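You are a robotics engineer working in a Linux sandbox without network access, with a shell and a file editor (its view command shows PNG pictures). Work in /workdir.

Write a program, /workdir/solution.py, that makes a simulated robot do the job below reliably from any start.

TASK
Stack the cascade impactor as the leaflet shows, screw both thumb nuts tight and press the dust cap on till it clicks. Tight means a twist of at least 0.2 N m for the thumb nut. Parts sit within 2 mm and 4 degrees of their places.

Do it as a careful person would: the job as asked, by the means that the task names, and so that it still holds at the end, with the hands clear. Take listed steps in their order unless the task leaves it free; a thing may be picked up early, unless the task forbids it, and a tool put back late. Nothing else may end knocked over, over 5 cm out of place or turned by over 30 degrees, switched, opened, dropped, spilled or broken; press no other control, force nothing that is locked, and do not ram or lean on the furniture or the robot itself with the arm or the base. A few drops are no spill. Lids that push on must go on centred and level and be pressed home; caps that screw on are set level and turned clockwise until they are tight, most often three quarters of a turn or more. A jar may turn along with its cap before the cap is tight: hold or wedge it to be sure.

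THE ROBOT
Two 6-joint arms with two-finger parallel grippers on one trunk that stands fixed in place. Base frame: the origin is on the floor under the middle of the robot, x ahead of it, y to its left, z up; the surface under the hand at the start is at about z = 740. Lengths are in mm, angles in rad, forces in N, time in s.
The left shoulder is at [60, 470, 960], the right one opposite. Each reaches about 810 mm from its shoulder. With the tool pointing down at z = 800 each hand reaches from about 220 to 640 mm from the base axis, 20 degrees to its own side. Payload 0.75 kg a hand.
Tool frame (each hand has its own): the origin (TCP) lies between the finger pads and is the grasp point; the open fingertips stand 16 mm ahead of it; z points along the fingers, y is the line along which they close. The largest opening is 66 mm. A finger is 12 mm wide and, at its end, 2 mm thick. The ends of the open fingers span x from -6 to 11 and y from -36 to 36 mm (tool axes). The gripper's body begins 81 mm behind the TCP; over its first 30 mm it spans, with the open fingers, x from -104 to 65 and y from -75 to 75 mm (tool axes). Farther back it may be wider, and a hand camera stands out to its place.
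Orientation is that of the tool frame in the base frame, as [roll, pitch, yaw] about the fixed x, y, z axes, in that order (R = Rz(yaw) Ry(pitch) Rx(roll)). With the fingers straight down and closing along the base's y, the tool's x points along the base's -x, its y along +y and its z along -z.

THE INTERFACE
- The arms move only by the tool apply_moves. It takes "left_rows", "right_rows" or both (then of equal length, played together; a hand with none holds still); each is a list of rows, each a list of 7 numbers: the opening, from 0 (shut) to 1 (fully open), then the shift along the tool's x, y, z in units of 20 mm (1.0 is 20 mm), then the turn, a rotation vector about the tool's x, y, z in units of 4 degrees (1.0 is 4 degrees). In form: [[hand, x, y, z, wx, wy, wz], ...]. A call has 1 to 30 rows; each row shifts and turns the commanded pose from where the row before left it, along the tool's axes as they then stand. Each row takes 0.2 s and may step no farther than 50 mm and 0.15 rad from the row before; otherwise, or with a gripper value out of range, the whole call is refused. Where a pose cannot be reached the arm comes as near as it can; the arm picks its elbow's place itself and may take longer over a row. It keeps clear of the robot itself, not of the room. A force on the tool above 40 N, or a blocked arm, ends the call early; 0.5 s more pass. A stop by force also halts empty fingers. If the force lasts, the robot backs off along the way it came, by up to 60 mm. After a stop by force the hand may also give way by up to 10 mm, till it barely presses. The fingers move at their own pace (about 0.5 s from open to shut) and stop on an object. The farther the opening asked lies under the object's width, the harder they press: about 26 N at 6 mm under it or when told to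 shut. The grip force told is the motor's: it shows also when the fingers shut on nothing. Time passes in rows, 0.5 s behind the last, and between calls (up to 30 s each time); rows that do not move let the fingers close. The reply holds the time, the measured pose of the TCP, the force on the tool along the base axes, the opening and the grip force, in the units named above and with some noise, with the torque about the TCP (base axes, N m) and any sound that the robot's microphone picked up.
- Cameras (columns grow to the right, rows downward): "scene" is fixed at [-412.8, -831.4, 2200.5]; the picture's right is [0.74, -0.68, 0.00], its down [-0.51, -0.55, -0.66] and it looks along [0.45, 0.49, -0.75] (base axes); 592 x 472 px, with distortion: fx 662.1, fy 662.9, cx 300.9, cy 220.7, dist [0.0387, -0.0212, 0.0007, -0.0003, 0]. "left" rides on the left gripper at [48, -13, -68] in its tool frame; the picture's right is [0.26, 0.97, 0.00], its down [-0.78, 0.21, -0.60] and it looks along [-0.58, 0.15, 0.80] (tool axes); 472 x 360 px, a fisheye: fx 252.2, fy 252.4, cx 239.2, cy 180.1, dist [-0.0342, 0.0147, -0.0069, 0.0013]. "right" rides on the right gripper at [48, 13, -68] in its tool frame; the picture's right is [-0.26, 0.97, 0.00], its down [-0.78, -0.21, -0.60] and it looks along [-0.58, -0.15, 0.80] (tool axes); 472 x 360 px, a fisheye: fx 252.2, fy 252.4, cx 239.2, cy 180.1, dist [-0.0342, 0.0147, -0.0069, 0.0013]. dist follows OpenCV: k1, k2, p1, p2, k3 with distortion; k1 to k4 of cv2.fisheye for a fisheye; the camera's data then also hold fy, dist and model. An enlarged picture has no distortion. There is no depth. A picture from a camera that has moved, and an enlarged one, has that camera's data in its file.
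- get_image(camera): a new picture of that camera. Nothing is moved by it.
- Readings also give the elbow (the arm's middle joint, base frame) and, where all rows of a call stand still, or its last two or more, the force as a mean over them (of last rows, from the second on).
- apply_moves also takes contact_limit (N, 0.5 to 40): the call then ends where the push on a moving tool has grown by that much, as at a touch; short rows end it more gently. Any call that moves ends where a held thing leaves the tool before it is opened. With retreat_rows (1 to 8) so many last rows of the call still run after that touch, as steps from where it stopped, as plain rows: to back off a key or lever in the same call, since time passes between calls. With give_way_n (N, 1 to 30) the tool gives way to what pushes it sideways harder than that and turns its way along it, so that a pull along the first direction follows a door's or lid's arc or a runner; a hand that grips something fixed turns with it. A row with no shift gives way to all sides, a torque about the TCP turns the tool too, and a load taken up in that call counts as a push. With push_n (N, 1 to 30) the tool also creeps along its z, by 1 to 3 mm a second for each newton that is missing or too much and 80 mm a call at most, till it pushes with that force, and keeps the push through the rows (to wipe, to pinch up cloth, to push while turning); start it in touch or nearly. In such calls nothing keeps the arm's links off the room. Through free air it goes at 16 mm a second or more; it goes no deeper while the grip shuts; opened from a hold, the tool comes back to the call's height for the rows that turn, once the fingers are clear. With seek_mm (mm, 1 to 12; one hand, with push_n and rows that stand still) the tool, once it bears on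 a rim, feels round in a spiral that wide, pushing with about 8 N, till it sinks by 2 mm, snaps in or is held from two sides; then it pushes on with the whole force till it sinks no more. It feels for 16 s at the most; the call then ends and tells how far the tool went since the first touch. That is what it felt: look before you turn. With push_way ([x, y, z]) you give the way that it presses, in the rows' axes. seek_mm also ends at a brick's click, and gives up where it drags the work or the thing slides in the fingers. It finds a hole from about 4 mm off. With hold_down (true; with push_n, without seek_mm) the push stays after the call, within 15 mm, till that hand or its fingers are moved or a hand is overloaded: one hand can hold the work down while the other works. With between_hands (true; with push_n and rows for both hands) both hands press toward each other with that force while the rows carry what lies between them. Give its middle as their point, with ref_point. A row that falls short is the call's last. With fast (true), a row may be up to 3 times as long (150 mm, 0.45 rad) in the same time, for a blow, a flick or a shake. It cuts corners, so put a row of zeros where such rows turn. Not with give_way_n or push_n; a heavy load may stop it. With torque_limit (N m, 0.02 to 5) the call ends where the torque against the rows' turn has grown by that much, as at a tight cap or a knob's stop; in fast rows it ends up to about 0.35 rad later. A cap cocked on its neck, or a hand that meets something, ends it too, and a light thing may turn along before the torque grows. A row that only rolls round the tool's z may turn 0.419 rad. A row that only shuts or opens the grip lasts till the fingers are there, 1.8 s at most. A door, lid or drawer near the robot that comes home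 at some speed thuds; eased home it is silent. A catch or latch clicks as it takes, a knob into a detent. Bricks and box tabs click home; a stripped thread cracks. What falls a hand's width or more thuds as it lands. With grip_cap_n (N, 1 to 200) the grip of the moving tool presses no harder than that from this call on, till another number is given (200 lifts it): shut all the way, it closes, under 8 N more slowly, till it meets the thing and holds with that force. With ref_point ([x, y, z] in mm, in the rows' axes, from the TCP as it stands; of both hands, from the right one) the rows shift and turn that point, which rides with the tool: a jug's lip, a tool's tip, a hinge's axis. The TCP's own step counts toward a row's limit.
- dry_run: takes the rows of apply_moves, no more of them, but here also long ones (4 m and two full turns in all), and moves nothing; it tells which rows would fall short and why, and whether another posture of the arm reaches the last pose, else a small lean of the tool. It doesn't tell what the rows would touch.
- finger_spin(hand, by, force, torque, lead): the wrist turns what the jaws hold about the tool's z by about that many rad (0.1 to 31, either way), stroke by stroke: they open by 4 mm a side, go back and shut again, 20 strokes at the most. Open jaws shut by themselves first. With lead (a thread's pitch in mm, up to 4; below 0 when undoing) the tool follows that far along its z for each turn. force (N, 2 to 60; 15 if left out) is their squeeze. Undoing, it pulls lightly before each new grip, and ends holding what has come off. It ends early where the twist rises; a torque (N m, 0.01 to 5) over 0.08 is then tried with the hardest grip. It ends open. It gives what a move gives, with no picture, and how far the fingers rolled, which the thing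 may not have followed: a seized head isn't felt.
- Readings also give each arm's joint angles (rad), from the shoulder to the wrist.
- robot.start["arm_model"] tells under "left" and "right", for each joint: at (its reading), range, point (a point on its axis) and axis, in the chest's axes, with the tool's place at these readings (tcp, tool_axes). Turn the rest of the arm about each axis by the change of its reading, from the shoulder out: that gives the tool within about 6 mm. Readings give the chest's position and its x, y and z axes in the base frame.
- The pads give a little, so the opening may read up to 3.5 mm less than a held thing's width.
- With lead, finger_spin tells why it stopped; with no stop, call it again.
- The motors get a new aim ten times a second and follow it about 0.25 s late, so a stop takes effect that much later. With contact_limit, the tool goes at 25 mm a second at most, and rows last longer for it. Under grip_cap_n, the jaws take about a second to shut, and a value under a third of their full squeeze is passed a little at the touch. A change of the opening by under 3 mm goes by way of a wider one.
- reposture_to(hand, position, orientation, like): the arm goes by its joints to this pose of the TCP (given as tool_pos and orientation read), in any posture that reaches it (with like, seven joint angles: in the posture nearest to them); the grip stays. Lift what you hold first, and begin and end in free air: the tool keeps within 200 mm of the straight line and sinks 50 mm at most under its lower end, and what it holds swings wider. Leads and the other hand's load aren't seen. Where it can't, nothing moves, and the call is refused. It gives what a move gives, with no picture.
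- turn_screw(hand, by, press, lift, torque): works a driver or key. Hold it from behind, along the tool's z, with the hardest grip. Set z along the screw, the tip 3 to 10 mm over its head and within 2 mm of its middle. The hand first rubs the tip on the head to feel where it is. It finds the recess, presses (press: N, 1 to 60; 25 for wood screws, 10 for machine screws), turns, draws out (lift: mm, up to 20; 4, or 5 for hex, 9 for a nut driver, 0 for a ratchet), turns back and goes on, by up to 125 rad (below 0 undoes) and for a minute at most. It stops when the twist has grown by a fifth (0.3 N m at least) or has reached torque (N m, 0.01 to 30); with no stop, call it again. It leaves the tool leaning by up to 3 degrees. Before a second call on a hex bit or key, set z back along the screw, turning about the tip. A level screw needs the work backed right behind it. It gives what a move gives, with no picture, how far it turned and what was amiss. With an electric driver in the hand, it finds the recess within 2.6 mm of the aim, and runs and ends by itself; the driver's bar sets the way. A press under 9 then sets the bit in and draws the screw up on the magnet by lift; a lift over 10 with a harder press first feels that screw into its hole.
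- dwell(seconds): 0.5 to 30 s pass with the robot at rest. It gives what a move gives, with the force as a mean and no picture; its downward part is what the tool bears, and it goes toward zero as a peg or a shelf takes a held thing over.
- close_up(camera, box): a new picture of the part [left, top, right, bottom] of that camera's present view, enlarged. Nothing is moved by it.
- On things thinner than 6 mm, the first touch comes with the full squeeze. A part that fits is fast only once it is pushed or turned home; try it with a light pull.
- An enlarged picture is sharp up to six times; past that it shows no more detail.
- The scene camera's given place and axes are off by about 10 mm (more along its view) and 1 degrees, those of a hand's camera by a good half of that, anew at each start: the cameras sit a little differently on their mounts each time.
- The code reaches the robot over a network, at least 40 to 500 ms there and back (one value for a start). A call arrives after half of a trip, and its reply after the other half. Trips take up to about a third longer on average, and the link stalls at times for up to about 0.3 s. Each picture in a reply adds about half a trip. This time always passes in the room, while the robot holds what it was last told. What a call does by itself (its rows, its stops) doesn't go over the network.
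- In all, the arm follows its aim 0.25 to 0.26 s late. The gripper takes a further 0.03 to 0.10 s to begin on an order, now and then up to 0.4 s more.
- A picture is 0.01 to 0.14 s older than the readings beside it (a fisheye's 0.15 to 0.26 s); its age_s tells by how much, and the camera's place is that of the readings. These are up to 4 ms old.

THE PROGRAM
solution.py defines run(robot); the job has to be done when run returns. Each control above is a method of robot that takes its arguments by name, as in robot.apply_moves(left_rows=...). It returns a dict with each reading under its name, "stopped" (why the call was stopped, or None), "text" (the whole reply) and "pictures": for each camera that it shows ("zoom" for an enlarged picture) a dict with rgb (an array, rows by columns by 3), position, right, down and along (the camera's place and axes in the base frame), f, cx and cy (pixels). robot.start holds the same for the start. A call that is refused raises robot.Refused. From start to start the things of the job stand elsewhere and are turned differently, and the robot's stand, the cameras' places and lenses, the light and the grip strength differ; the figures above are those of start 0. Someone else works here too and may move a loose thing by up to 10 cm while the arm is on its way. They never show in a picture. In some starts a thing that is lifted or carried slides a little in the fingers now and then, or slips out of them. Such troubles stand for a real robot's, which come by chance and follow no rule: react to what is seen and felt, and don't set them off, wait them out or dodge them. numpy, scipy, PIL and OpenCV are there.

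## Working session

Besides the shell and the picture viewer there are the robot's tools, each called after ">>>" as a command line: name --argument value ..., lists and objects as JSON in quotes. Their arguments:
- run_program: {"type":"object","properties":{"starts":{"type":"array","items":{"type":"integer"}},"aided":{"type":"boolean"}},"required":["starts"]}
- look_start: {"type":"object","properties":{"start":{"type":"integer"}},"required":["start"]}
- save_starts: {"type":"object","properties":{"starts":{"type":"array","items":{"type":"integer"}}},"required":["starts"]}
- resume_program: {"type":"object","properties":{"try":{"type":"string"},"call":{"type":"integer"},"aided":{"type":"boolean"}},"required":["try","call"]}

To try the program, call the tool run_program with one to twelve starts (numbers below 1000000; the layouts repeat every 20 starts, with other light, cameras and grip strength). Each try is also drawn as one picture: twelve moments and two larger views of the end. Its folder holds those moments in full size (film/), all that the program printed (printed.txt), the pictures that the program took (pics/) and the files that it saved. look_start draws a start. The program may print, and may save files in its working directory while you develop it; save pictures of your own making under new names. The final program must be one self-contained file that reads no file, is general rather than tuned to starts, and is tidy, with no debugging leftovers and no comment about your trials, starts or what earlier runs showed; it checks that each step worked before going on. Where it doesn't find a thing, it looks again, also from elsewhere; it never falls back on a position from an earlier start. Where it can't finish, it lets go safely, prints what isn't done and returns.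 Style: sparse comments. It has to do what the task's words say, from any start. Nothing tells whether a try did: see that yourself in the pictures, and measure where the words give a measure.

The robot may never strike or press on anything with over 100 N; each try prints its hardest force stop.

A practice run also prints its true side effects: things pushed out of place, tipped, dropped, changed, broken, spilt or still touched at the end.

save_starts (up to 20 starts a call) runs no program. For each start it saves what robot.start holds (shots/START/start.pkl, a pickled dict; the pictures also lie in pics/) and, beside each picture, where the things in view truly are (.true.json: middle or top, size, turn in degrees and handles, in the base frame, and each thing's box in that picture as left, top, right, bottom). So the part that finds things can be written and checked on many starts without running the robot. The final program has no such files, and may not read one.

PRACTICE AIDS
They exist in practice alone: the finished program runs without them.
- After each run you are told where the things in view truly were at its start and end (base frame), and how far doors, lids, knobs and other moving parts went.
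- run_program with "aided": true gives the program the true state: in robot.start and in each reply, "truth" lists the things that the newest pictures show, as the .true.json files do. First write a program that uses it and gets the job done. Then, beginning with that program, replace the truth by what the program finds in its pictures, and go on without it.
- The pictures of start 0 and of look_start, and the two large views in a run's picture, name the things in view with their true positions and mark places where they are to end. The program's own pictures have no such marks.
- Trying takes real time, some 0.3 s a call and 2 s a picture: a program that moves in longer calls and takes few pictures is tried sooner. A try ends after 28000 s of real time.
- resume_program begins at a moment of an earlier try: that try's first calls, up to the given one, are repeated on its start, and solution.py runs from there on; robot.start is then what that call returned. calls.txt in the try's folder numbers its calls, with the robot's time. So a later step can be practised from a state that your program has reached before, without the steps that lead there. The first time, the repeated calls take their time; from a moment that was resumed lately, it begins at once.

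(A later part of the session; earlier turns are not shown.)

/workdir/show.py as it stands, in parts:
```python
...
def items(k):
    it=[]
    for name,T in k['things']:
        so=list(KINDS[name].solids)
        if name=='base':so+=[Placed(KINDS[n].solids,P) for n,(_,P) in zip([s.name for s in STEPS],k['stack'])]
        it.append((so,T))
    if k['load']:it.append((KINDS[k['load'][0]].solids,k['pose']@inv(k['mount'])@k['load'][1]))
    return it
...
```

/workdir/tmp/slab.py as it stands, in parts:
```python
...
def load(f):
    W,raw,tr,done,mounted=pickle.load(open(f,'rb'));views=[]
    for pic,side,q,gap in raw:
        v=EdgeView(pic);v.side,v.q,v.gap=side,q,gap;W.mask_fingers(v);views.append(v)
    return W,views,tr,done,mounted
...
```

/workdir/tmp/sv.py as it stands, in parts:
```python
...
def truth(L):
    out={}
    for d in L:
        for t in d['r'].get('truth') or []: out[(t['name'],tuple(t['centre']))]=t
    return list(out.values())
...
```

```bash
cd /workdir && sed -n 1000,1258p solution.py
```

```text
COMPLIANCE = np.array([3, 2.7, 2.6, 15, 15, 30]) / 1000
# Per joint, in mrad: a fixed part, and a part for each N m of weight that it bears.
SAG = np.array([[0, 2.5, 0, 0, 0, 0], [0, 2.25, 2.47, 13, 6, 0]])
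FRICTION = np.array([[2.7, 3.3, 5.3, 2.3, 2.7, 2.9], [0, 1.49, 0.42, 0, 0, 0]])
ROW_SHIFT, ROW_TURN = 20.0, np.radians(4)


class Setback(Exception):
    """A step did not go as planned."""


def joint_distance(a, b):
    """Roughly how far the hand's parts move between two postures, in mm."""
    return max(np.linalg.norm((b - a) * [500, 450, 350, 200, 250, 150]), 0.1)


class Arm:
    """Moves one arm by joint readings, allowing for its sag and friction."""

    def __init__(self, side, robot, world):
        self.side, self.robot, self.world = side, robot, world
        self.opening = FULL_GAP
        self.trim, self.drag = np.zeros(6), np.zeros(6)
        self.way = np.zeros(6)
        self.load, self.grip = None, None
        self.clicked = False
        self.outward = np.sign(SHOULDER[side][1])
        self.signs = np.array([-1, 1, 1, -1, 1, -1]) if side == 'left' else np.ones(6)
        self.rest = inverse(side, frame(leaning(-0.6 * self.outward, -0.2), (300, 420 * self.outward, 1010)))
        self.read(robot.start)
        self.aim = self.q.copy()

    def read(self, reply):
        side = self.side
        told = frame(Rotation.from_euler('xyz', reply[side + '_orientation']).as_matrix(), reply[side + '_tool_pos'])
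        coarse = np.array(reply[side + '_joint angles'])[[0, 1, 3, 4, 5, 6]] * self.signs
        fine = inverse(side, told, coarse, -0.1)
        self.q = coarse if fine is None or np.abs(fine - coarse).max() > 0.02 else fine
        self.gap = reply[side + '_finger_gap']
        self.force, self.torque = np.array(reply[side + '_ft_force']), np.array(reply[side + '_ft_torque'])
        heard = str(reply.get('heard'))
        self.clicked = (self.clicked or 'snap' in heard or 'click' in heard) and 'pop' not in heard

    @property
    def pose(self):
        return self.world.tool(self.side, self.q)

    def aim_for(self, q, way=0):
        """The aim at which the joints come to q, moving this way (-1 to 1) against their friction."""
        weight = weight_torques(self.side, q)
        sag = (SAG[0] + SAG[1] * weight) / 1000
        friction = (FRICTION[0] + FRICTION[1] * weight) / 1000
        return q + self.trim + way * (self.drag + friction) - sag

    def play(self, aims=(), rest=2):
        rows, hand = [], float(np.clip(self.opening / FULL_GAP, 0, 1))
        for aim in aims:
            stride = difference(forward(self.side, aim), forward(self.side, self.aim))
            parts = int(max(np.linalg.norm(stride[:3]) / 45, np.linalg.norm(stride[3:]) / 0.135)) + 1
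            for q in np.linspace(self.aim, aim, parts + 1)[1:]:
                step = inv(forward(self.side, self.aim)) @ forward(self.side, q)
                rows.append(np.r_[hand, step[:3, 3] / ROW_SHIFT, rotvec(step[:3, :3]) / ROW_TURN].tolist())
                self.aim = q
        rows += [[hand] + [0.0] * 6] * rest
        for k in range(0, len(rows), 30):
            reply = self.robot.apply_moves(**{self.side + '_rows': rows[k:k + 30]})
            self.read(reply)
            if reply['stopped']:
                self.aim = self.q
                raise Setback(f"{self.side} arm: {reply['stopped']}")

    def reposture(self, aim):
        T = forward(self.side, aim)
        self.read(self.robot.reposture_to(hand=self.side, position=T[:3, 3].tolist(),
                                          orientation=Rotation.from_matrix(T[:3, :3]).as_euler('xyz').tolist(),
                                          like=np.insert(aim * self.signs, 2, 0.0).tolist()))
        self.aim = aim

    def resync(self):
        """Commands the present aim outright, which undoes the drift that many rows add up to."""
        with suppress(self.robot.Refused):
            self.reposture(self.aim)
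            self.trim = self.trim / 2

    def lead(self, route, rest=0):
        """Passes through joint readings, leading each joint against its friction."""
        ways = np.clip(np.gradient([self.q, *route], axis=0)[1:] / 0.0003, -1, 1)
        aims = [self.aim_for(q, way) for q, way in zip(route, ways)]
        self.play([*aims, aims[-1], self.aim_for(route[-1])], rest)

    def follow(self, waypoints, step=25.0):
        """Travels through joint waypoints, easing in and out."""
        route = np.array([self.q, *waypoints])
        marks = np.cumsum([0] + [joint_distance(a, b) for a, b in zip(route, route[1:])])
        count = int(marks[-1] / step) + 3
        speed = np.minimum(np.minimum(np.arange(count), np.arange(count)[::-1]) + 0.5, 3)
        run = np.cumsum(speed) / speed.sum() * marks[-1]
        self.lead(np.stack([np.interp(run, marks, joint) for joint in route.T], 1), rest=1)

    def joints(self, T, near=None):
        q = self.world.joints(self.side, T, self.q if near is None else near, 0.0)
        if q is None:
            raise Setback(f'{self.side} arm cannot reach {np.round(T[:3, 3])}')
        return q

    def glide(self, T, step=5.0):
        """Goes slowly along a straight line to a pose."""
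        here = self.pose
        change = difference(T, here)
        turn = np.linalg.norm(change[3:])
        count = int(max(np.linalg.norm(change[:3]) / step, turn / 0.05)) + 2
        route = [self.joints(nudge(here, change * t)) for t in np.sin(np.linspace(0, np.pi / 2, count + 1))]
        way = self.joints(nudge(here, change * np.repeat([1, turn > 0.02], 3))) - self.q
        self.way = way = np.clip(way / 0.0007, -1, 1)
        aims = [self.aim_for(q, way) for q in route[1:]]
        self.play([self.aim_for(route[0], way / 2), *aims, aims[-1], self.aim_for(route[-1])], rest=0)

    def sweep(self, poses):
        route = [self.q]
        for T in poses:
            route.append(self.joints(T, route[-1]))
        self.lead(route[1:])

    def strain(self, T, before):
        """Steps on from the last pose to this one and keeps pushing; only the wrist's roll is left to trail."""
        q = self.joints(T)
        way = np.clip((q - self.joints(before)) / 0.0003, -0.85, 0.85) * [1, 1, 1, 1, 1, 0]
        self.play([self.aim_for(q, way)], rest=0)

    def settle(self, T, within=0.5, tries=5):
        """Corrects what friction has left of the way to a pose."""
        for _ in range(tries):
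            miss = difference(T, self.pose)
            turn = np.linalg.norm(miss[3:])
            if np.linalg.norm(miss[:3] / within) < 1 and turn < 0.02:
                return True
            short = np.clip(self.joints(nudge(self.pose, miss * np.repeat([1, 0.4], 3))) - self.q, -0.008, 0.008)
            self.trim = np.clip(0.9 * self.trim + 0.25 * short, -0.008, 0.008)
            self.drag = np.clip(0.9 * self.drag + 0.15 * short * self.way, -0.002, 0.003)
            self.glide(T)
        return False

    def press(self, q, point, force):
        """Loads the soft joints so that the hand, staying at q, pushes straight down at this point."""
        axes, points = joint_axes(self.side, q)
        torques = (np.cross(point - points, -force * UP) * axes).sum(1) / 1000
        self.play(np.linspace(self.aim, self.aim_for(q) + COMPLIANCE * torques, 4)[1:], rest=0)

    def look(self):
        view = EdgeView(self.robot.get_image(camera=self.side)['pictures'][self.side])
        view.side, view.q, view.gap = self.side, self.q, self.gap
        return view


# Collision checks

STAND_FRONT, STAND_TOP, WALL_BEHIND_LEAFLET = 178.0, 840.0, 120.0
LEAST_WRIST_BEND = 0.24


def prism(outline, y_from, y_to, spacing=11.0):
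    """Points over a body with this (x, z) outline."""
    outline = np.array(outline, float)
    rim = np.vstack([np.linspace(a, b, int(np.linalg.norm(b - a) / spacing) + 1, endpoint=False)
                     for a, b in zip(outline, np.roll(outline, -1, 0))])
    ys = np.linspace(y_from, y_to, int((y_to - y_from) / spacing) + 2)
    return np.array([(x, y, z) for x, z in rim for y in ys] +
                    [(x, y, z) for x, z in (rim[::2] + rim.mean(0)) / 2 for y in (y_from, y_to)])


def hand_body(side):
    y = 15 if side == 'right' else -15
    return np.vstack([prism([(-20, -70), (20, -70), (20, -100), (-20, -100)], -76, 76),
                      prism([(42, -77), (55, -67), (70, -86), (55, -98), (25, -110)], y - 11, y + 11),
                      prism([(-20, -90), (-105, -97), (-118, -119), (-80, -142), (-25, -125)], -29, 29),
                      prism([(-28, -110), (28, -110), (28, -225), (-28, -225)], -30, 30, 20)])


def finger_points(gap):
    sections = np.concatenate([Fingers(gap).sections(side) for side in (-1, 1)], 1)
    return np.vstack([sections, (sections[1:] + sections[:-1]) / 2]).reshape(-1, 3)


def outline_points(solids):
    return np.vstack([s.fixed[::4, :3] for s in solids])


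class Planner:
    """Keeps one arm, and what it holds, clear of the room."""

    def __init__(self, arm):
        self.arm, self.world = arm, arm.world
        self.body = hand_body(arm.side)

    def cloud(self, gap, load=None, grip=None):
        held = [apply(grip, outline_points(load.solids))] if load else []
        return np.vstack([self.body, finger_points(gap), *held])

    def reach(self, T, margin=0.03):
        q = self.world.joints(self.arm.side, T, margin=margin)
        return q if q is not None and q[4] > LEAST_WRIST_BEND + 3 * margin else None

    def clearance(self, postures, cloud, ignore=(), table=True):
        world, side = self.world, self.arm.side
        P, girth = [], []
        for q in postures:
            T = world.tool(side, q)
            P += [apply(T, cloud), np.linspace(apply(T, (0, 0, -HAND_LENGTH)), elbow_of(side, q), 12)]
            girth += [np.zeros(len(cloud)), np.full(12, 45.0)]
        P, girth = np.vstack(P), np.concatenate(girth)
        x, y, z = apply(inv(world.leaflet), P).T
        face = z * np.sin(LEAFLET_LEAN) - x * np.cos(LEAFLET_LEAN)
        gaps = [beyond(face - 8, np.abs(y) - LEAFLET_HALF_WIDTH - 12, z - LEAFLET_HEIGHT, x - 120) - girth,
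                beyond(P[:, 0] - STAND_FRONT, P[:, 2] - STAND_TOP) - girth,
                world.leaflet[0, 3] + WALL_BEHIND_LEAFLET - P[:, 0] - girth]
        if table:
            gaps.append(P[:, 2] - TABLE - girth)
        for thing in world.on_table():
            T = world.pose(thing)
            near = P[:, 2] - girth < TABLE + thing.kind.height + 70
            near &= np.hypot(P[:, 0] - T[0, 3], P[:, 1] - T[1, 3]) - girth < thing.kind.radius + 30
            if thing not in ignore and near.any():
                gaps.append(distance(thing.solids, apply(inv(T), P[near])) - girth[near])
        return min(g.min() for g in gaps)

    def route(self, goal, margin=14.0, detours=()):
        """Joint waypoints to the goal by the shortest way that stays clear."""
        arm = self.arm
        cloud = self.cloud(max(arm.gap, arm.opening), arm.load, arm.grip)
        nodes = [arm.q, goal, arm.rest]
        for q in (arm.q, goal, (arm.q + goal) / 2):
            T = self.world.tool(arm.side, q)
            inward = unit((SHOULDER[arm.side] - T[:3, 3]) * [1, 1, 0])
            shifts = (0, 90 * inward, -70 * T[:3, 2] * [1, 1, 0], *detours)
            for rise, shift in itertools.product((0, 35, 80, 150, 230), shifts):
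                via = self.reach(frame(T[:3, :3], T[:3, 3] + rise * UP + shift))
                if via is not None and self.clearance([via], cloud) > margin:
                    nodes.append(via)
        ends = [min(self.clearance([q], cloud) - 2, margin) for q in nodes[:2]]
        length = np.array([[joint_distance(a, b) for b in nodes] for a in nodes])
        slack = {}

        def spare(i, j):
            if (i, j) not in slack:
                wanted = min([margin] + [ends[k] for k in (i, j) if k < 2])
                slack[i, j] = self.clearance(np.linspace(nodes[i], nodes[j], int(length[i, j] / 12) + 2), cloud) - wanted
            return slack[i, j]

        paths = [(0, *vias, 1) for n in range(3) for vias in itertools.permutations(range(2, len(nodes)), n)]
        for path in sorted(paths, key=lambda p: sum(length[leg] + 10 for leg in zip(p, p[1:]))):
            if all(spare(*leg) >= 0 for leg in zip(path, path[1:])):
                return [nodes[k] for k in path[1:]]
        if not detours:
            return self.route(goal, 9.0, [35 * rot_z(a)[:, 0] for a in np.radians(range(0, 360, 60))])
        raise Setback(f'no free way for the {arm.side} arm')


# Hands
```

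```bash
cd /workdir && ls runs/035_start119 runs/035_start139; for d in runs/034_start113 runs/035_start119 runs/035_start133 runs/035_start139; do echo == $d; cat $d/printed.txt; wc -l $d/calls.txt; tail -3 $d/calls.txt | cut -c1-250; done; cat build.py; ls -t tmp | head -30
```

```text
runs/035_start119:
calls.txt
film
film.png
pics
printed.txt
solution.py

runs/035_start139:
calls.txt
film
film.png
pics
printed.txt
solution.py
== runs/034_start113
Setback: the base is not where it was
The impactor is stacked, both nuts are tight and the cap is on.
1031 runs/034_start113/calls.txt
1029 2283.1 s apply_moves
1030 2283.2 s get_image
1031 2291.2 s apply_moves
== runs/035_start119
Setback: the base is not where it was pushed
Setback: the base is not where it was pushed
The impactor is stacked, both nuts are tight and the cap is on.
1054 runs/035_start119/calls.txt
1052 2431.9 s apply_moves
1053 2432.1 s get_image
1054 2439.1 s apply_moves
== runs/035_start133
The impactor is stacked, both nuts are tight and the cap is on.
848 runs/035_start133/calls.txt
846 2131.1 s apply_moves
847 2131.5 s get_image
848 2139.6 s apply_moves
== runs/035_start139
The impactor is stacked, both nuts are tight and the cap is on.
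905 runs/035_start139/calls.txt
903 1887.3 s apply_moves
904 1887.4 s get_image
905 1894.9 s apply_moves
# build.py [dev]: joins src/*.py into one self-contained solution.py
import glob,re,sys,ast
head='''"""Stacks the cascade impactor, screws both thumb nuts tight and presses the dust cap home.

The hand cameras find the parts by colour and refine them by laying edge models over the pictures. One Kalman
filter holds the parts' places together with the errors of both arms. Each step is checked by sight or touch;
after a setback the robot empties its hands, looks over the table again and repeats the step.
"""
import itertools
from collections import namedtuple
from contextlib import suppress

import cv2
import numpy as np
from scipy.spatial.transform import Rotation
'''
titles=dict(a='Geometry',b='Cameras',c='Kinematics',d='Shapes',e='Edge fitting',f='Colours',g='The world',h='Arm control',i='Collision checks',j='Hands',k='Fetching parts',l='Assembly')
out=head
for f in sorted(glob.glob('/workdir/src/?_*.py')):
    lines=[l for l in open(f).read().split('\n') if not l.rstrip().endswith('# dev') and not re.match(r'(from|import) ',l)]
    out+=f"\n\n# {titles[f.split('/')[-1][0]]}\n\n"+'\n'.join(lines).strip('\n')+'\n'
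tree=ast.parse(out);open('/workdir/tmp/built.py','w').write(out)
import builtins,collections
used=collections.Counter(n.id for n in ast.walk(tree) if isinstance(n,ast.Name) and isinstance(n.ctx,ast.Load))
attrs=collections.Counter(n.attr for n in ast.walk(tree) if isinstance(n,ast.Attribute) and isinstance(n.ctx,ast.Load))
defs={n.name for n in ast.walk(tree) if isinstance(n,(ast.FunctionDef,ast.ClassDef))}
stores={n.id for n in ast.walk(tree) if isinstance(n,ast.Name) and isinstance(n.ctx,ast.Store)}|{n.attr for n in ast.walk(tree) if isinstance(n,ast.Attribute) and isinstance(n.ctx,ast.Store)}
print('unused:',sorted(n for n in defs|stores if not used[n] and not attrs[n] and n not in('_','run','__init__')))
g={};exec(compile(out,'solution','exec'),g)
import dis,types
def walk(c):
    for i in dis.get_instructions(c):
        if i.opname=='LOAD_GLOBAL' and i.argval not in g and not hasattr(builtins,i.argval):print('UNDEFINED',c.co_name,i.argval)
    loads={i.argval for i in dis.get_instructions(c) if 'LOAD' in i.opname and isinstance(i.argval,str)}|{x for i in dis.get_instructions(c) if 'FAST' in i.opname and isinstance(i.argval,tuple) for x in i.argval}
    for v in c.co_varnames:
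        if v not in loads and v not in c.co_cellvars and v[0] not in '_.' and v not in('self','eye','P','D','reach'):print('unused local',c.co_name,v)
    for k in c.co_consts:
        if isinstance(k,types.CodeType):walk(k)
walk(compile(out,'solution','exec'))
print(out.count('\n'),'lines; long:',[i+1 for i,l in enumerate(out.split('\n')) if len(l)>130])
if 'install' in sys.argv:open('/workdir/solution.py','w').write(out)
m1.txt
m2.txt
sol_034.py
built.py
hook.py
wi2.py
mc1.txt
mc2.txt
wi.py
mc2.py
aside.py
mc.py
y7.py
full.py
e3.py
fs.py
e2.py
a.png
pb2.py
mock2.py
mock.py
e1.py
mnt3.txt
mnt3.py
lg3.py
pb.py
mnt2.py
mnt.pkl
mnt.py
my.py
```

```bash
cd /workdir && cat dev.py; cat tmp/mock.py
```

```text
import sys,json,pickle,glob,os
sys.path.insert(0,'/workdir/src')
import numpy as np, cv2
from PIL import Image
np.set_printoptions(precision=2,suppress=True,linewidth=200)
def loadpic(f):
    d=json.load(open(f[:-4]+'.json'));d['rgb']=np.array(Image.open(f).convert('RGB'));return d
TR=pickle.load(open('/workdir/tmp/truth.pkl','rb'))
def grid(ims,cols,out):
    h=max(i.shape[0] for i in ims);w=max(i.shape[1] for i in ims)
    M=np.zeros((h*((len(ims)+cols-1)//cols),w*cols,3),np.uint8)
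    for k,i in enumerate(ims):
        if i.ndim==2:i=np.dstack([i]*3)
        M[k//cols*h:k//cols*h+i.shape[0],k%cols*w:k%cols*w+i.shape[1]]=i
    Image.fromarray(M).save(out)
def overlay(v,items,scale=2,gain=1.0):
    im=cv2.resize(np.clip(v.rgb*float(gain),0,255).astype(np.uint8),None,fx=scale,fy=scale,interpolation=cv2.INTER_CUBIC)
    for solids,T in items:
        E=v.model_edges(solids,T)[0];uv,n=v.trace(E,T);ok=v.shows(uv)
        for p,o in zip(uv,ok):
            x,y=np.round((p+.5)*scale-.5).astype(int)
            if 0<=x<im.shape[1]-1 and 0<=y<im.shape[0]-1: im[y:y+2,x:x+2]=(255,0,255) if o else (0,160,255)
    return im
KIND={'impactor base':'base','filter holder':'filter','collection plate':'plate','jet stage':'stage','inlet cone':'cone','yoke bar':'yoke','thumb nut':'nut','dust cap':'cap'}
def plot(series,w=300,h=220,title=''):
    im=np.full((h,w,3),255,np.uint8)
    X=np.concatenate([s[0] for s in series]);Y=np.concatenate([s[1] for s in series])
    x0,x1,y0,y1=X.min(),X.max()+1e-9,Y.min(),Y.max()+1e-9
    for (x,y),c in zip(series,((200,0,0),(0,0,220),(0,150,0),(0,0,0),(200,120,0),(150,0,150))):
        for a,b in zip(x,y): cv2.circle(im,(int(10+(a-x0)/(x1-x0)*(w-20)),int(h-20-(b-y0)/(y1-y0)*(h-40))),3,c,-1)
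    cv2.putText(im,f'{title} y {y0:.1f}..{y1:.1f}',(3,12),0,.42,(0,0,0));cv2.putText(im,f'x {x0:.2f}..{x1:.2f}',(3,h-4),0,.42,(0,0,0));im[-1]=0;im[:,-1]=0
    return im
# control-flow test with an ideal robot and perfect sight, on true layouts with random arm errors
import sys;sys.path[:0]=['/workdir','/workdir/tmp']
from pl import *
import l_fit,j_hand,g_world,k_job
LOG=[];l_fit.Job.done=property(lambda s:16-len(s.tasks))
for m in (l_fit,j_hand,g_world,k_job):m.note=lambda *a,**k:LOG.append(a)
l_fit.save=lambda *a:None
class V:
    carried=[];blockers=[]
    def fit(s,so,T,*a,**k):return Fit(T,np.eye(6),np.zeros(6),.8,1,100)
def look(s,*f):
    s.view=V();s.sees_load=True;s.view.side,s.view.q=s.arm.side,s.arm.q;s.arm.robot.pics+=1;return True
Hand.look=look
def bf(s,t,e):
    j=s.arm.robot.job;st=j.tasks[0][1]
    return inv(s.arm.pose)@j.seat(st)@frame(None,(0,0,max(7-s.arm.robot.turn*.2,0)*('nut' in st.name)))
Hand.between_fingers=bf
World.review=lambda s,v:None;Bench.tour=lambda s:[]
class Robot:
    Refused=KeyError
    def __init__(s,job):
        s.job=job;s.T={h.arm.side:forward(h.arm.side,h.arm.q) for h in job.hands};s.turn=0;s.t=0;s.pics=0;s.low=99
    def reply(s,side,gap):
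        arm=s.job.hands[side=='right'].arm;q=inverse(side,s.T[side],arm.aim,-.2);q=q+(q+arm.trim-arm.aim_for(q));T=forward(side,q)
        st=s.job.tasks[0][1] if s.job.tasks else STEPS[13];w=KINDS[st.name].width
        w=next((k for k in (w,50,27,26,20) if abs(gap+10-k)<.1),0)
        if 'nut' in st.name and s.job.mounted:s.turn+=bool(w)*abs(difference(T,forward(side,arm.q))[5])
        elif s.job.done in(13,14):s.turn=37
        else:s.turn=0
        return {side+'_orientation':Rotation.from_matrix(T[:3,:3]).as_euler('xyz'),side+'_tool_pos':T[:3,3],side+'_joint angles':np.insert(q*arm.signs,2,0),
          side+'_finger_gap':max(gap,w-1),side+'_ft_force':[0,0,15],side+'_ft_torque':[0,0,.4*(s.turn>36 and w>0)],'heard':'snap','stopped':None}
    def apply_moves(s,**k):
        (key,rows),=k.items();side=key[:-5];assert len(rows)<=30
        for r in rows:s.T[side]=s.T[side]@frame(rot(np.array(r[4:])*ROW_TURN),np.array(r[1:4])*20)
        s.t+=.2*len(rows)+.9
        return s.reply(side,rows[-1][0]*66)
    def reposture_to(s,hand,position,orientation,like):
        s.T[hand]=frame(Rotation.from_euler('xyz',orientation).as_matrix(),position);s.t+=1.2
        return s.reply(hand,s.job.hands[hand=='right'].arm.opening)
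af=Arm.aim_for;Arm.aim_for=lambda s,q,way=0:af(s,q)
for k in map(int,sys.argv[1:]):
    job=make(k%20);R=job.robot=Robot(job);W=job.world;t0=time.time();LOG.clear();g=np.random.default_rng(k)
    if k>=20:
        W.x[:56]=g.normal(size=56)*np.tile(ARM_ERRORS,2)*.6;W.leaflet[:2,3]+=g.normal(size=2)*3
    b0=W.x[W.base.slot].copy()
    for h in job.hands:h.arm.robot=R;h.arm.reposture(h.arm.rest)
    print(k,end=' ');job.work();print('done',job.done,'t',round(R.t),'pics',R.pics,'cpu',round(time.time()-t0),'picks',sum(a[0]=='==' for a in LOG),'sights',sum(a[0]=='sight' for a in LOG),(W.x[W.base.slot]-b0).round(1),flush=True)
```

```bash
cd /workdir && cat tmp/pl.py; cat tmp/pb2.py; cat tmp/m1.txt tmp/m2.txt | head -30; python - <<'E'
import pickle,numpy as np
TR=pickle.load(open('/workdir/tmp/truth.pkl','rb'))
for k in (13,19):
    print(k)
    for t in TR[k]: print('  ',{a:(b if not isinstance(b,list) else np.round(b).tolist()) for a,b in t.items() if a in('name','middle','top','turn','turn_deg','centre','center')} )
E
ls runs/035_start119/film runs/035_start119/pics | head -40
```

```text
# offline planning test on true layouts
import sys,time;sys.path.insert(0,'/workdir')
from dev import *
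from l_fit import *
class Fake:
    def __init__(s,k):s.start=pickle.load(open(f'/workdir/shots/{k}/start.pkl','rb'))
def make(k,seed=0):
    job=Job(Fake(k));W=job.world;free=list(W.things);np.random.default_rng(seed).shuffle(free)
    for u in TR[k]:
        T=frame(rot_z(np.radians(u['yaw'])),(*u['centre'][:2],TABLE))
        if u['name']=='leaflet':W.leaflet=T@frame(rot_z(np.pi/2))@frame(None,(-57.5,0,0));continue
        t=[t for t in free if t.name.split()[-1]==u['name'].split()[-1]][0];free.remove(t);W.put(t,T,1)
    job.origin=W.pose(W.base)[:2,3]
    return job
if __name__=='__main__':
  for k in map(int,sys.argv[1:]):
    job=make(k);W=job.world;out=[];t0=time.time()
    for step in STEPS:
        ways=job.ways_in(step);things=[t for t in W.named(step.name) if t in W.on_table()]
        if not things:out.append('none');continue
        plans=cheapest(t for thing in things for t in job.direct(thing,W.pose(thing),ways));tag=''
        for thing in things if ways else []:
            r=job.relay(thing,ways,plans[0].cost-4 if plans else np.inf)
            if r:
                tag=f'[{r[0].take.hand.arm.side[0]}{r[0].cost:.0f}]';W.put(thing,r[1],1);plans=job.direct(thing,W.pose(thing),job.ways_in(step));break
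        if plans:
            p=plans[0];out.append(f'{tag}{p.take.hand.arm.side[0].upper()}{np.degrees(p.put.lean):.0f}:{p.cost:.0f}');t=p.thing
        else:out.append(f'FAIL{len(ways)}');t=things[0]
        t.loose=False
        if 'nut' in step.name:
            s=job.strokes(step);out.append(f'<{np.degrees(s.lean):.0f}/{np.degrees(np.ptp(s.heading)):.0f}>')
        W.build_in(t,(step.along,0,step.level))
    print(k,W.x[W.base.slot].round(0)[:2],' '.join(out),round(time.time()-t0),flush=True)
import sys,glob;sys.path[:0]=['/workdir/src','/workdir']
from harness import *
from l_fit import *
np.set_printoptions(precision=1,suppress=True,linewidth=200)
job=restore(glob.glob('runs/029_start73/state_14_*')[0]);world=job.world;base=world.base
T=world.pose(base);h=np.radians(-98.675);far=83;hand=job.hands[0]
for skew in (0,.1,.2,.3):
  for gap in (46,30):
    o=[]
    for lean in np.radians((25, 35, 45, 52)):
        G, cloud = push_pose(T, h+skew, lean), hand.cloud(gap)
        o+=[hand.rate([backed(G, 30, 40), backed(G, 10, 0)], cloud)[0],hand.rate([G, backed(G, -far - 12, 0)], cloud, [base])[0]]
    print(skew,gap,np.array(o))
33 done 16 t 1350 pics 136 cpu 78 picks 16 sights 143 [ 0. -0.  0.]
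ways_off [('left', 0, [(268, np.float64(1.0)), (88, np.float64(1.1)), (268, np.float64(3.6)), (88, np.float64(3.8))]), ('right', 10, [(88, np.float64(1.2)), (88, np.float64(4.0))]), ('left', -10, [(268, np.float64(1.3)), (88, np.float64(1.7)), (268, np.float64(3.6)), (88, np.float64(3.9))]), ('left', 10, [(88, np.float64(1.4)), (268, np.float64(1.5)), (268, np.float64(3.8)), (88, np.float64(3.8))]), ('right', -10, [(268, np.float64(1.5)), (268, np.float64(4.1))]), ('right', 20, [(88, np.float64(1.9)), (88, np.float64(3.6))])]
47 done 16 t 1229 pics 130 cpu 26 picks 15 sights 143 [0. 0. 0.]
13
   {'name': 'impactor base', 'centre': [410.0, 20.0, 834.0]}
   {'name': 'filter holder', 'centre': [447.0, -222.0, 748.0]}
   {'name': 'collection plate', 'centre': [335.0, -272.0, 748.0]}
   {'name': 'jet stage', 'centre': [529.0, 314.0, 749.0]}
   {'name': 'collection plate', 'centre': [418.0, 238.0, 748.0]}
   {'name': 'jet stage', 'centre': [285.0, -121.0, 749.0]}
   {'name': 'collection plate', 'centre': [391.0, 157.0, 748.0]}
   {'name': 'jet stage', 'centre': [282.0, 240.0, 749.0]}
   {'name': 'collection plate', 'centre': [369.0, 333.0, 748.0]}
   {'name': 'jet stage', 'centre': [440.0, -105.0, 749.0]}
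   {'name': 'inlet cone', 'centre': [462.0, 154.0, 767.0]}
   {'name': 'yoke bar', 'centre': [292.0, 11.0, 744.0]}
   {'name': 'thumb nut', 'centre': [488.0, -11.0, 747.0]}
   {'name': 'thumb nut', 'centre': [380.0, -134.0, 747.0]}
   {'name': 'dust cap', 'centre': [313.0, -346.0, 748.0]}
   {'name': 'leaflet', 'centre': [583.0, 20.0, 888.0]}
19
   {'name': 'impactor base', 'centre': [434.0, -11.0, 834.0]}
   {'name': 'filter holder', 'centre': [503.0, -318.0, 748.0]}
   {'name': 'collection plate', 'centre': [351.0, -288.0, 748.0]}
   {'name': 'jet stage', 'centre': [631.0, 298.0, 749.0]}
   {'name': 'collection plate', 'centre': [385.0, 299.0, 748.0]}
   {'name': 'jet stage', 'centre': [495.0, -161.0, 749.0]}
   {'name': 'collection plate', 'centre': [536.0, 311.0, 748.0]}
   {'name': 'jet stage', 'centre': [480.0, 117.0, 749.0]}
   {'name': 'collection plate', 'centre': [404.0, 207.0, 748.0]}
   {'name': 'jet stage', 'centre': [375.0, -145.0, 749.0]}
   {'name': 'inlet cone', 'centre': [499.0, 224.0, 767.0]}
   {'name': 'yoke bar', 'centre': [319.0, 18.0, 744.0]}
   {'name': 'thumb nut', 'centre': [303.0, -120.0, 747.0]}
   {'name': 'thumb nut', 'centre': [291.0, -198.0, 747.0]}
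   {'name': 'dust cap', 'centre': [513.0, 28.0, 748.0]}
   {'name': 'leaflet', 'centre': [633.0, 20.0, 888.0]}
runs/035_start119/film:
00_0s.png
01_60s.png
02_116s.png
03_236s.png
04_370s.png
05_568s.png
06_777s.png
07_964s.png
08_1189s.png
09_1630s.png
10_2014s.png
11_2439s.png

runs/035_start119/pics:
000_left.json
000_left.png
000_right.json
000_right.png
000_scene.json
000_scene.png
005_left.json
005_left.png
007_left.json
007_left.png
010_left.json
010_left.png
012_left.json
012_left.png
015_left.json
015_left.png
017_left.json
017_left.png
021_right.json
021_right.png
024_right.json
024_right.png
026_right.json
026_right.png
029_right.json
```

```bash
cd /workdir && sed -n 590,760p solution.py; sed -n 312,350p solution.py; nproc
```

```text
    return (outside < 14) - 1.7 * (outside < 0)


Kind = namedtuple('Kind', 'solids count zones radius height width tip_height')


def stage(colour):
    return Kind(SHAPES['stage'], 1, [(colour, 0, 14, 0.6), (colour, 16, 23, 0.6), ('mat', 34, 42, 0.35)], 25, 19, 50, 6.5)


KINDS = {
    'red stage': stage('red'), 'blue stage': stage('blue'), 'yellow stage': stage('yellow'),
    'filter holder': Kind(SHAPES['filter'], 1, [('purple', 19, 25, 0.5), ('mat', 34, 42, 0.35)], 25, 16, 50, 5.5),
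    'green stage': stage('green'),
    'yoke bar': Kind(SHAPES['yoke'], 1, [('teal', 0, 13, 0.5)], 63, 9, 26, 2.0),
    'dust cap': Kind(SHAPES['cap'], 1, [('orange', 0, 8, 0.6), ('mat', 20, 27, 0.45)], 10, 15, 20, 4.0),
    'base': Kind(SHAPES['base'], 1, None, 84, ROD_TOP, 0, 0),
    'inlet cone': Kind(SHAPES['cone'], 1, [('black', 0, 23, 0.6), ('mat', 34, 42, 0.35)], 25, 55, 50, 5.0),
    'collection plate': Kind(SHAPES['plate'], 4, [('beige', 0, 10, 0.5), ('grey black', 16, 24, 0.3),
                                                  ('mat', 34, 42, 0.35)], 25, 16, 50, 5.5),
    'thumb nut': Kind(SHAPES['nut'], 2, [('yellow beige', 6, 12, 0.5), ('mat', 21, 28, 0.5)], 13.5, 15, 27, 5.0),
}
LANDMARKS = ('red stage', 'blue stage', 'yellow stage', 'green stage', 'filter holder', 'yoke bar')


# The world

# Per arm: joint offsets, sag under weight, the root's pose, the hand's pose, and what is left over nearby.
ARM_ERRORS = np.r_[[0.05] * 6, [0.003, 0.006, 0.015, 0.015], [5.0] * 3, [0.012] * 3, [1.0] * 3, [0.006] * 3,
                   [0.5] * 3, [0.002] * 3]
LEFT_OVER = slice(22, 28)
RIGID, PLAY, ASKEW = spread(0.1, 0.001), spread((0.6, 0.6, 0.3), (0.005, 0.005, 0.012)), spread((0.4, 0.4, 1.5), 0.07)


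def weight_torques(side, q):
    axes, points = joint_axes(side, q)
    loads = ((7.8, 0.3 * points[1] + 0.7 * points[2], 2), (7.4, (points[2] + points[3]) / 2, 3),
             (7.8, points[3] + 80 * axes[5], 6))
    torques = np.zeros(6)
    for weight, place, joints in loads:
        lever = place - points[:joints]
        torques[:joints] += weight * (axes[:joints, 1] * lever[:, 0] - axes[:joints, 0] * lever[:, 1]) / 1000
    return torques


def camera_mount(side):
    s = 1 if side == 'right' else -1
    axes = [[-0.256 * s, -0.7757, -0.577], [0.9667, -0.2053 * s, -0.1528 * s], [0, -0.5967, 0.8024]]
    return frame(rot(rotvec(axes)), [47.7, 12.65 * s, -68.3])


def grounded(fit, view):
    """A fit slid along its line of sight onto the table."""
    eye, point = view.pose[:3, 3], fit.pose[:3, 3]
    return fit._replace(pose=frame(fit.pose[:3, :3], eye + (point - eye) * (TABLE - eye[2]) / (point[2] - eye[2])))


class Thing:
    def __init__(self, name, slot):
        self.name, self.slot = name, slot
        self.known, self.doubtful = False, False
        self.loose, self.built_in = True, False
        self.waist = (KINDS[name].tip_height + 5) * UP
        self.lay(0.0)

    def lay(self, tip, floor=0.0):
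        """Takes the part to lie tipped about y and this high above the table, with its waist over its origin."""
        kind = KINDS[self.name]
        self.tip, self.floor, self.lie = tip, floor, np.eye(4)
        self.fallen, self.sideways = bool(tip or floor), np.sin(tip) > 0.01
        if self.fallen:
            waist = rot_y(tip) @ self.waist
            rise = floor - Placed(kind.solids, frame(rot_y(tip))).fixed[:, 2].min()
            self.lie = frame(rot_y(tip), (-waist[0], 0, rise))
            solid = Placed(kind.solids, self.lie)
            kind = kind._replace(solids=[solid], radius=np.hypot(*solid.fixed[:, :2].T).max(),
                                 height=solid.fixed[:, 2].max(), tip_height=max(waist[2] + rise - 5, floor + 2))
        self.kind, self.solids = kind, list(kind.solids)

    def yaws(self, step):
        span = 360 if self.sideways else 180 if self.name == 'yoke bar' else step
        return np.radians(np.arange(0, span, step))

    def turns(self):
        """Orientations that it may have after a fall."""
        if self.name == 'yoke bar':
            return [rot_z(yaw) @ rot_y(tip) for yaw in np.radians(range(0, 180, 4)) for tip in (-0.3, -0.15, 0, 0.15, 0.3)]
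        return [rot_z(yaw) @ rot_y(tip) for tip in np.radians(range(0, 181, 15))
                for yaw in np.linspace(0, 2 * np.pi, int(24 * np.sin(tip)) + 1, endpoint=False)]


class World:
    """A Kalman filter over both arms' errors and the places of the things on the table."""

    def __init__(self):
        n = len(ARM_ERRORS)
        self.arm_slot = {'left': slice(0, n), 'right': slice(n, 2 * n)}
        names = [name for name, kind in KINDS.items() for _ in range(kind.count)]
        self.things = [Thing(name, slice(2 * n + 3 * k, 2 * n + 3 * k + 3)) for k, name in enumerate(names)]
        self.base = self.named('base')[0]
        self.rigid, self.rings, self.yoke, self.built = list(self.base.solids), [], [], {}
        self.mount = {side: camera_mount(side) for side in SHOULDER}
        self.x = np.zeros(2 * n + 3 * len(names))
        self.leaflet, self.plans = None, []
        self.loosen()

    def named(self, name):
        return [t for t in self.things if t.name == name]

    def on_table(self):
        return [t for t in self.things if t.known and t.loose]

    def build_in(self, part, place):
        """Adds a part to the base's model at this place; with None, the model leaves it out for now."""
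        part.built_in = True
        self.built[part] = [Placed(part.solids, frame(None, place))] if place else []
        self.rigid, self.rings, self.yoke = list(self.base.kind.solids), [], []
        for other, solids in self.built.items():
            {'thumb nut': self.rigid, 'yoke bar': self.yoke}.get(other.name, self.rings).extend(solids)
        self.base.solids = self.rigid + self.rings + self.yoke

    def room(self, thing, P):
        """How far these points are from all other things."""
        others = [distance(t.solids, apply(inv(self.pose(t)), P)) for t in self.on_table() if t is not thing]
        return np.min(others, 0, initial=np.inf)

    def loosen(self):
        self.P = np.diag(np.square(np.r_[ARM_ERRORS, ARM_ERRORS, [30, 30, 0.2] * len(self.things)]))
        self.last_q = {}

    def put(self, thing, T, doubt):
        k = thing.slot
        self.x[k], self.P[k], self.P[:, k] = (*T[:2, 3], np.arctan2(T[1, 0], T[0, 0])), 0, 0
        self.P[k, k] = np.diag(np.square([doubt, doubt, doubt / 100]))
        thing.known = True

    def unsettle(self, thing, doubt):
        self.P[thing.slot, thing.slot] += np.diag(np.square([doubt, doubt, doubt / 100]))

    def pose(self, thing):
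        x, y, yaw = self.x[thing.slot]
        return frame(rot_z(yaw), (x, y, TABLE))

    def ends(self, side, e):
        root = frame(None, SHOULDER[side]) @ frame(rot(e[13:16]), e[10:13]) @ frame(None, -SHOULDER[side])
        return root, frame(rot(e[19:22]), e[16:19])

    def bend(self, side, q, e):
        return e[:6] + np.r_[0, e[6:10], 0] * weight_torques(side, q)

    def tool(self, side, q, e=None):
        """The tool's true pose at these joint readings."""
        e = self.x[self.arm_slot[side]] if e is None else e
        root, hand = self.ends(side, e)
        return nudge(root @ forward(side, q + self.bend(side, q, e)) @ hand, e[LEFT_OVER])

    def camera(self, view):
        return self.tool(view.side, view.q) @ self.mount[view.side]

    def joints(self, side, T, near=None, margin=0.02):
        """The joint readings at which the tool truly has this pose."""
        e = self.x[self.arm_slot[side]]
        root, hand = self.ends(side, e)
        true = inverse(side, inv(root) @ nudge(T, -e[LEFT_OVER]) @ inv(hand), near)
        if true is None:
            return None
        q = true - self.bend(side, true - e[:6], e)
        straight = np.arctan2(UPPER_ARM[0], UPPER_ARM[2])
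        free = np.all(q > Q_LOW + margin) and np.all(q < Q_HIGH - margin)
        return q if free and min(q[2], true[2]) > straight + 0.1 + 2 * margin else None

    return ~np.any([s.hides(P, D, reach) for s in solids], 0)


def ring(h, marks=()):
    return [Turned([*UNDERSIDE, (24.5, SPIGOT), (25, SPIGOT + 0.5), (25, h - 0.5),
                    (24.5, h), (22.2, h), (21, h - 1.2), (21, h - 5.5), (0, h - 5.5)],
                   [(24.9, h - 0.4, 1), (24.9, SPIGOT + 0.4, 0.7), (22.2, h, 0.5), (21, h - 1.2, 0.5),
                    (21, h - 5.5, 0.3), (19.6, 0, 0.7), *[(r, h - 5.5, 1) for r in marks]], beneath=UNDER_CIRCLES)]


SPIGOT, CUP_TOP, TUBE_TOP = 5.0, 40.0, 201.0
UNDERSIDE = [(0, 0), (19.5, 0), (20.5, 1), (20.5, SPIGOT)]
UNDER_CIRCLES = [(17, 0, 1.5), (20.6, SPIGOT - 0.1, 0.3)]
ROD_OFFSET, ROD_SHOULDER, ROD_TOP = 48.0, 169.0, 189.0
RODS = [Turned([(0, 14), (6.5, 14), (6.5, ROD_SHOULDER), (3.9, ROD_SHOULDER), (3.9, ROD_TOP - 1), (3, ROD_TOP),
                (0, ROD_TOP)], [(6.5, 14, 1), (6.5, ROD_SHOULDER, 1), (3.3, ROD_TOP, 1)], (s * ROD_OFFSET, 0))
        for s in (-1, 1)]
SLAB = Slab(139.8, 89.8, 13.6)
SHAPES = {
    'filter': ring(16, [18]),
    'plate': ring(16, [13.5]),
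    'stage': ring(19),
    'cone': [Turned([*UNDERSIDE, (25, SPIGOT), (25, 14.2), (19, 17.5), (13, 20.7), (7, 24), (7, 54), (6, 55), (0, 55)],
                    [(25, SPIGOT, 0.7), (25, 14.2, 1), (6.7, 54.3, 1)], beneath=UNDER_CIRCLES)],
    'nut': [Turned([(4.3, 0), (7.9, 0), (7.9, 5.8), (13.4, 5.8), (13.4, 14.2), (12.6, 15), (4.3, 15)],
                   [(12.8, 14.96, 1), (4.3, 15, 1.5), (13.4, 6.1, 0.7), (8, 5.7, 0.5), (7.9, 0, 1), (4.8, 0, 2.5)])],
    'cap': [Turned([(0, 11), (7.2, 11), (7.2, 0), (10, 0), (10, 13.8), (8.8, 15), (0, 15)],
                   [(7.1, 10.9, 1), (7.4, 0, 1), (10, 0, 1), (9.8, 14.2, 0.7), (9.2, 15.1, 0.4)])],
    'yoke': [Bar(124, 26, 9, [(-ROD_OFFSET, 5.5), (0, 8.7), (ROD_OFFSET, 5.5)])],
    'base': [SLAB,
             Turned([(0, 13), (25, 13), (25, CUP_TOP - 0.5), (24.5, CUP_TOP), (22.2, CUP_TOP), (21, CUP_TOP - 1.2),
                     (21, CUP_TOP - 5.5), (0, CUP_TOP - 5.5)],
                    [(25, 14, 1), (24.9, CUP_TOP - 0.4, 1), (21.3, CUP_TOP - 1, 0.3)]), *RODS],
}


# Edge fitting

Fit = namedtuple('Fit', 'pose information slope match shown points')
2
```

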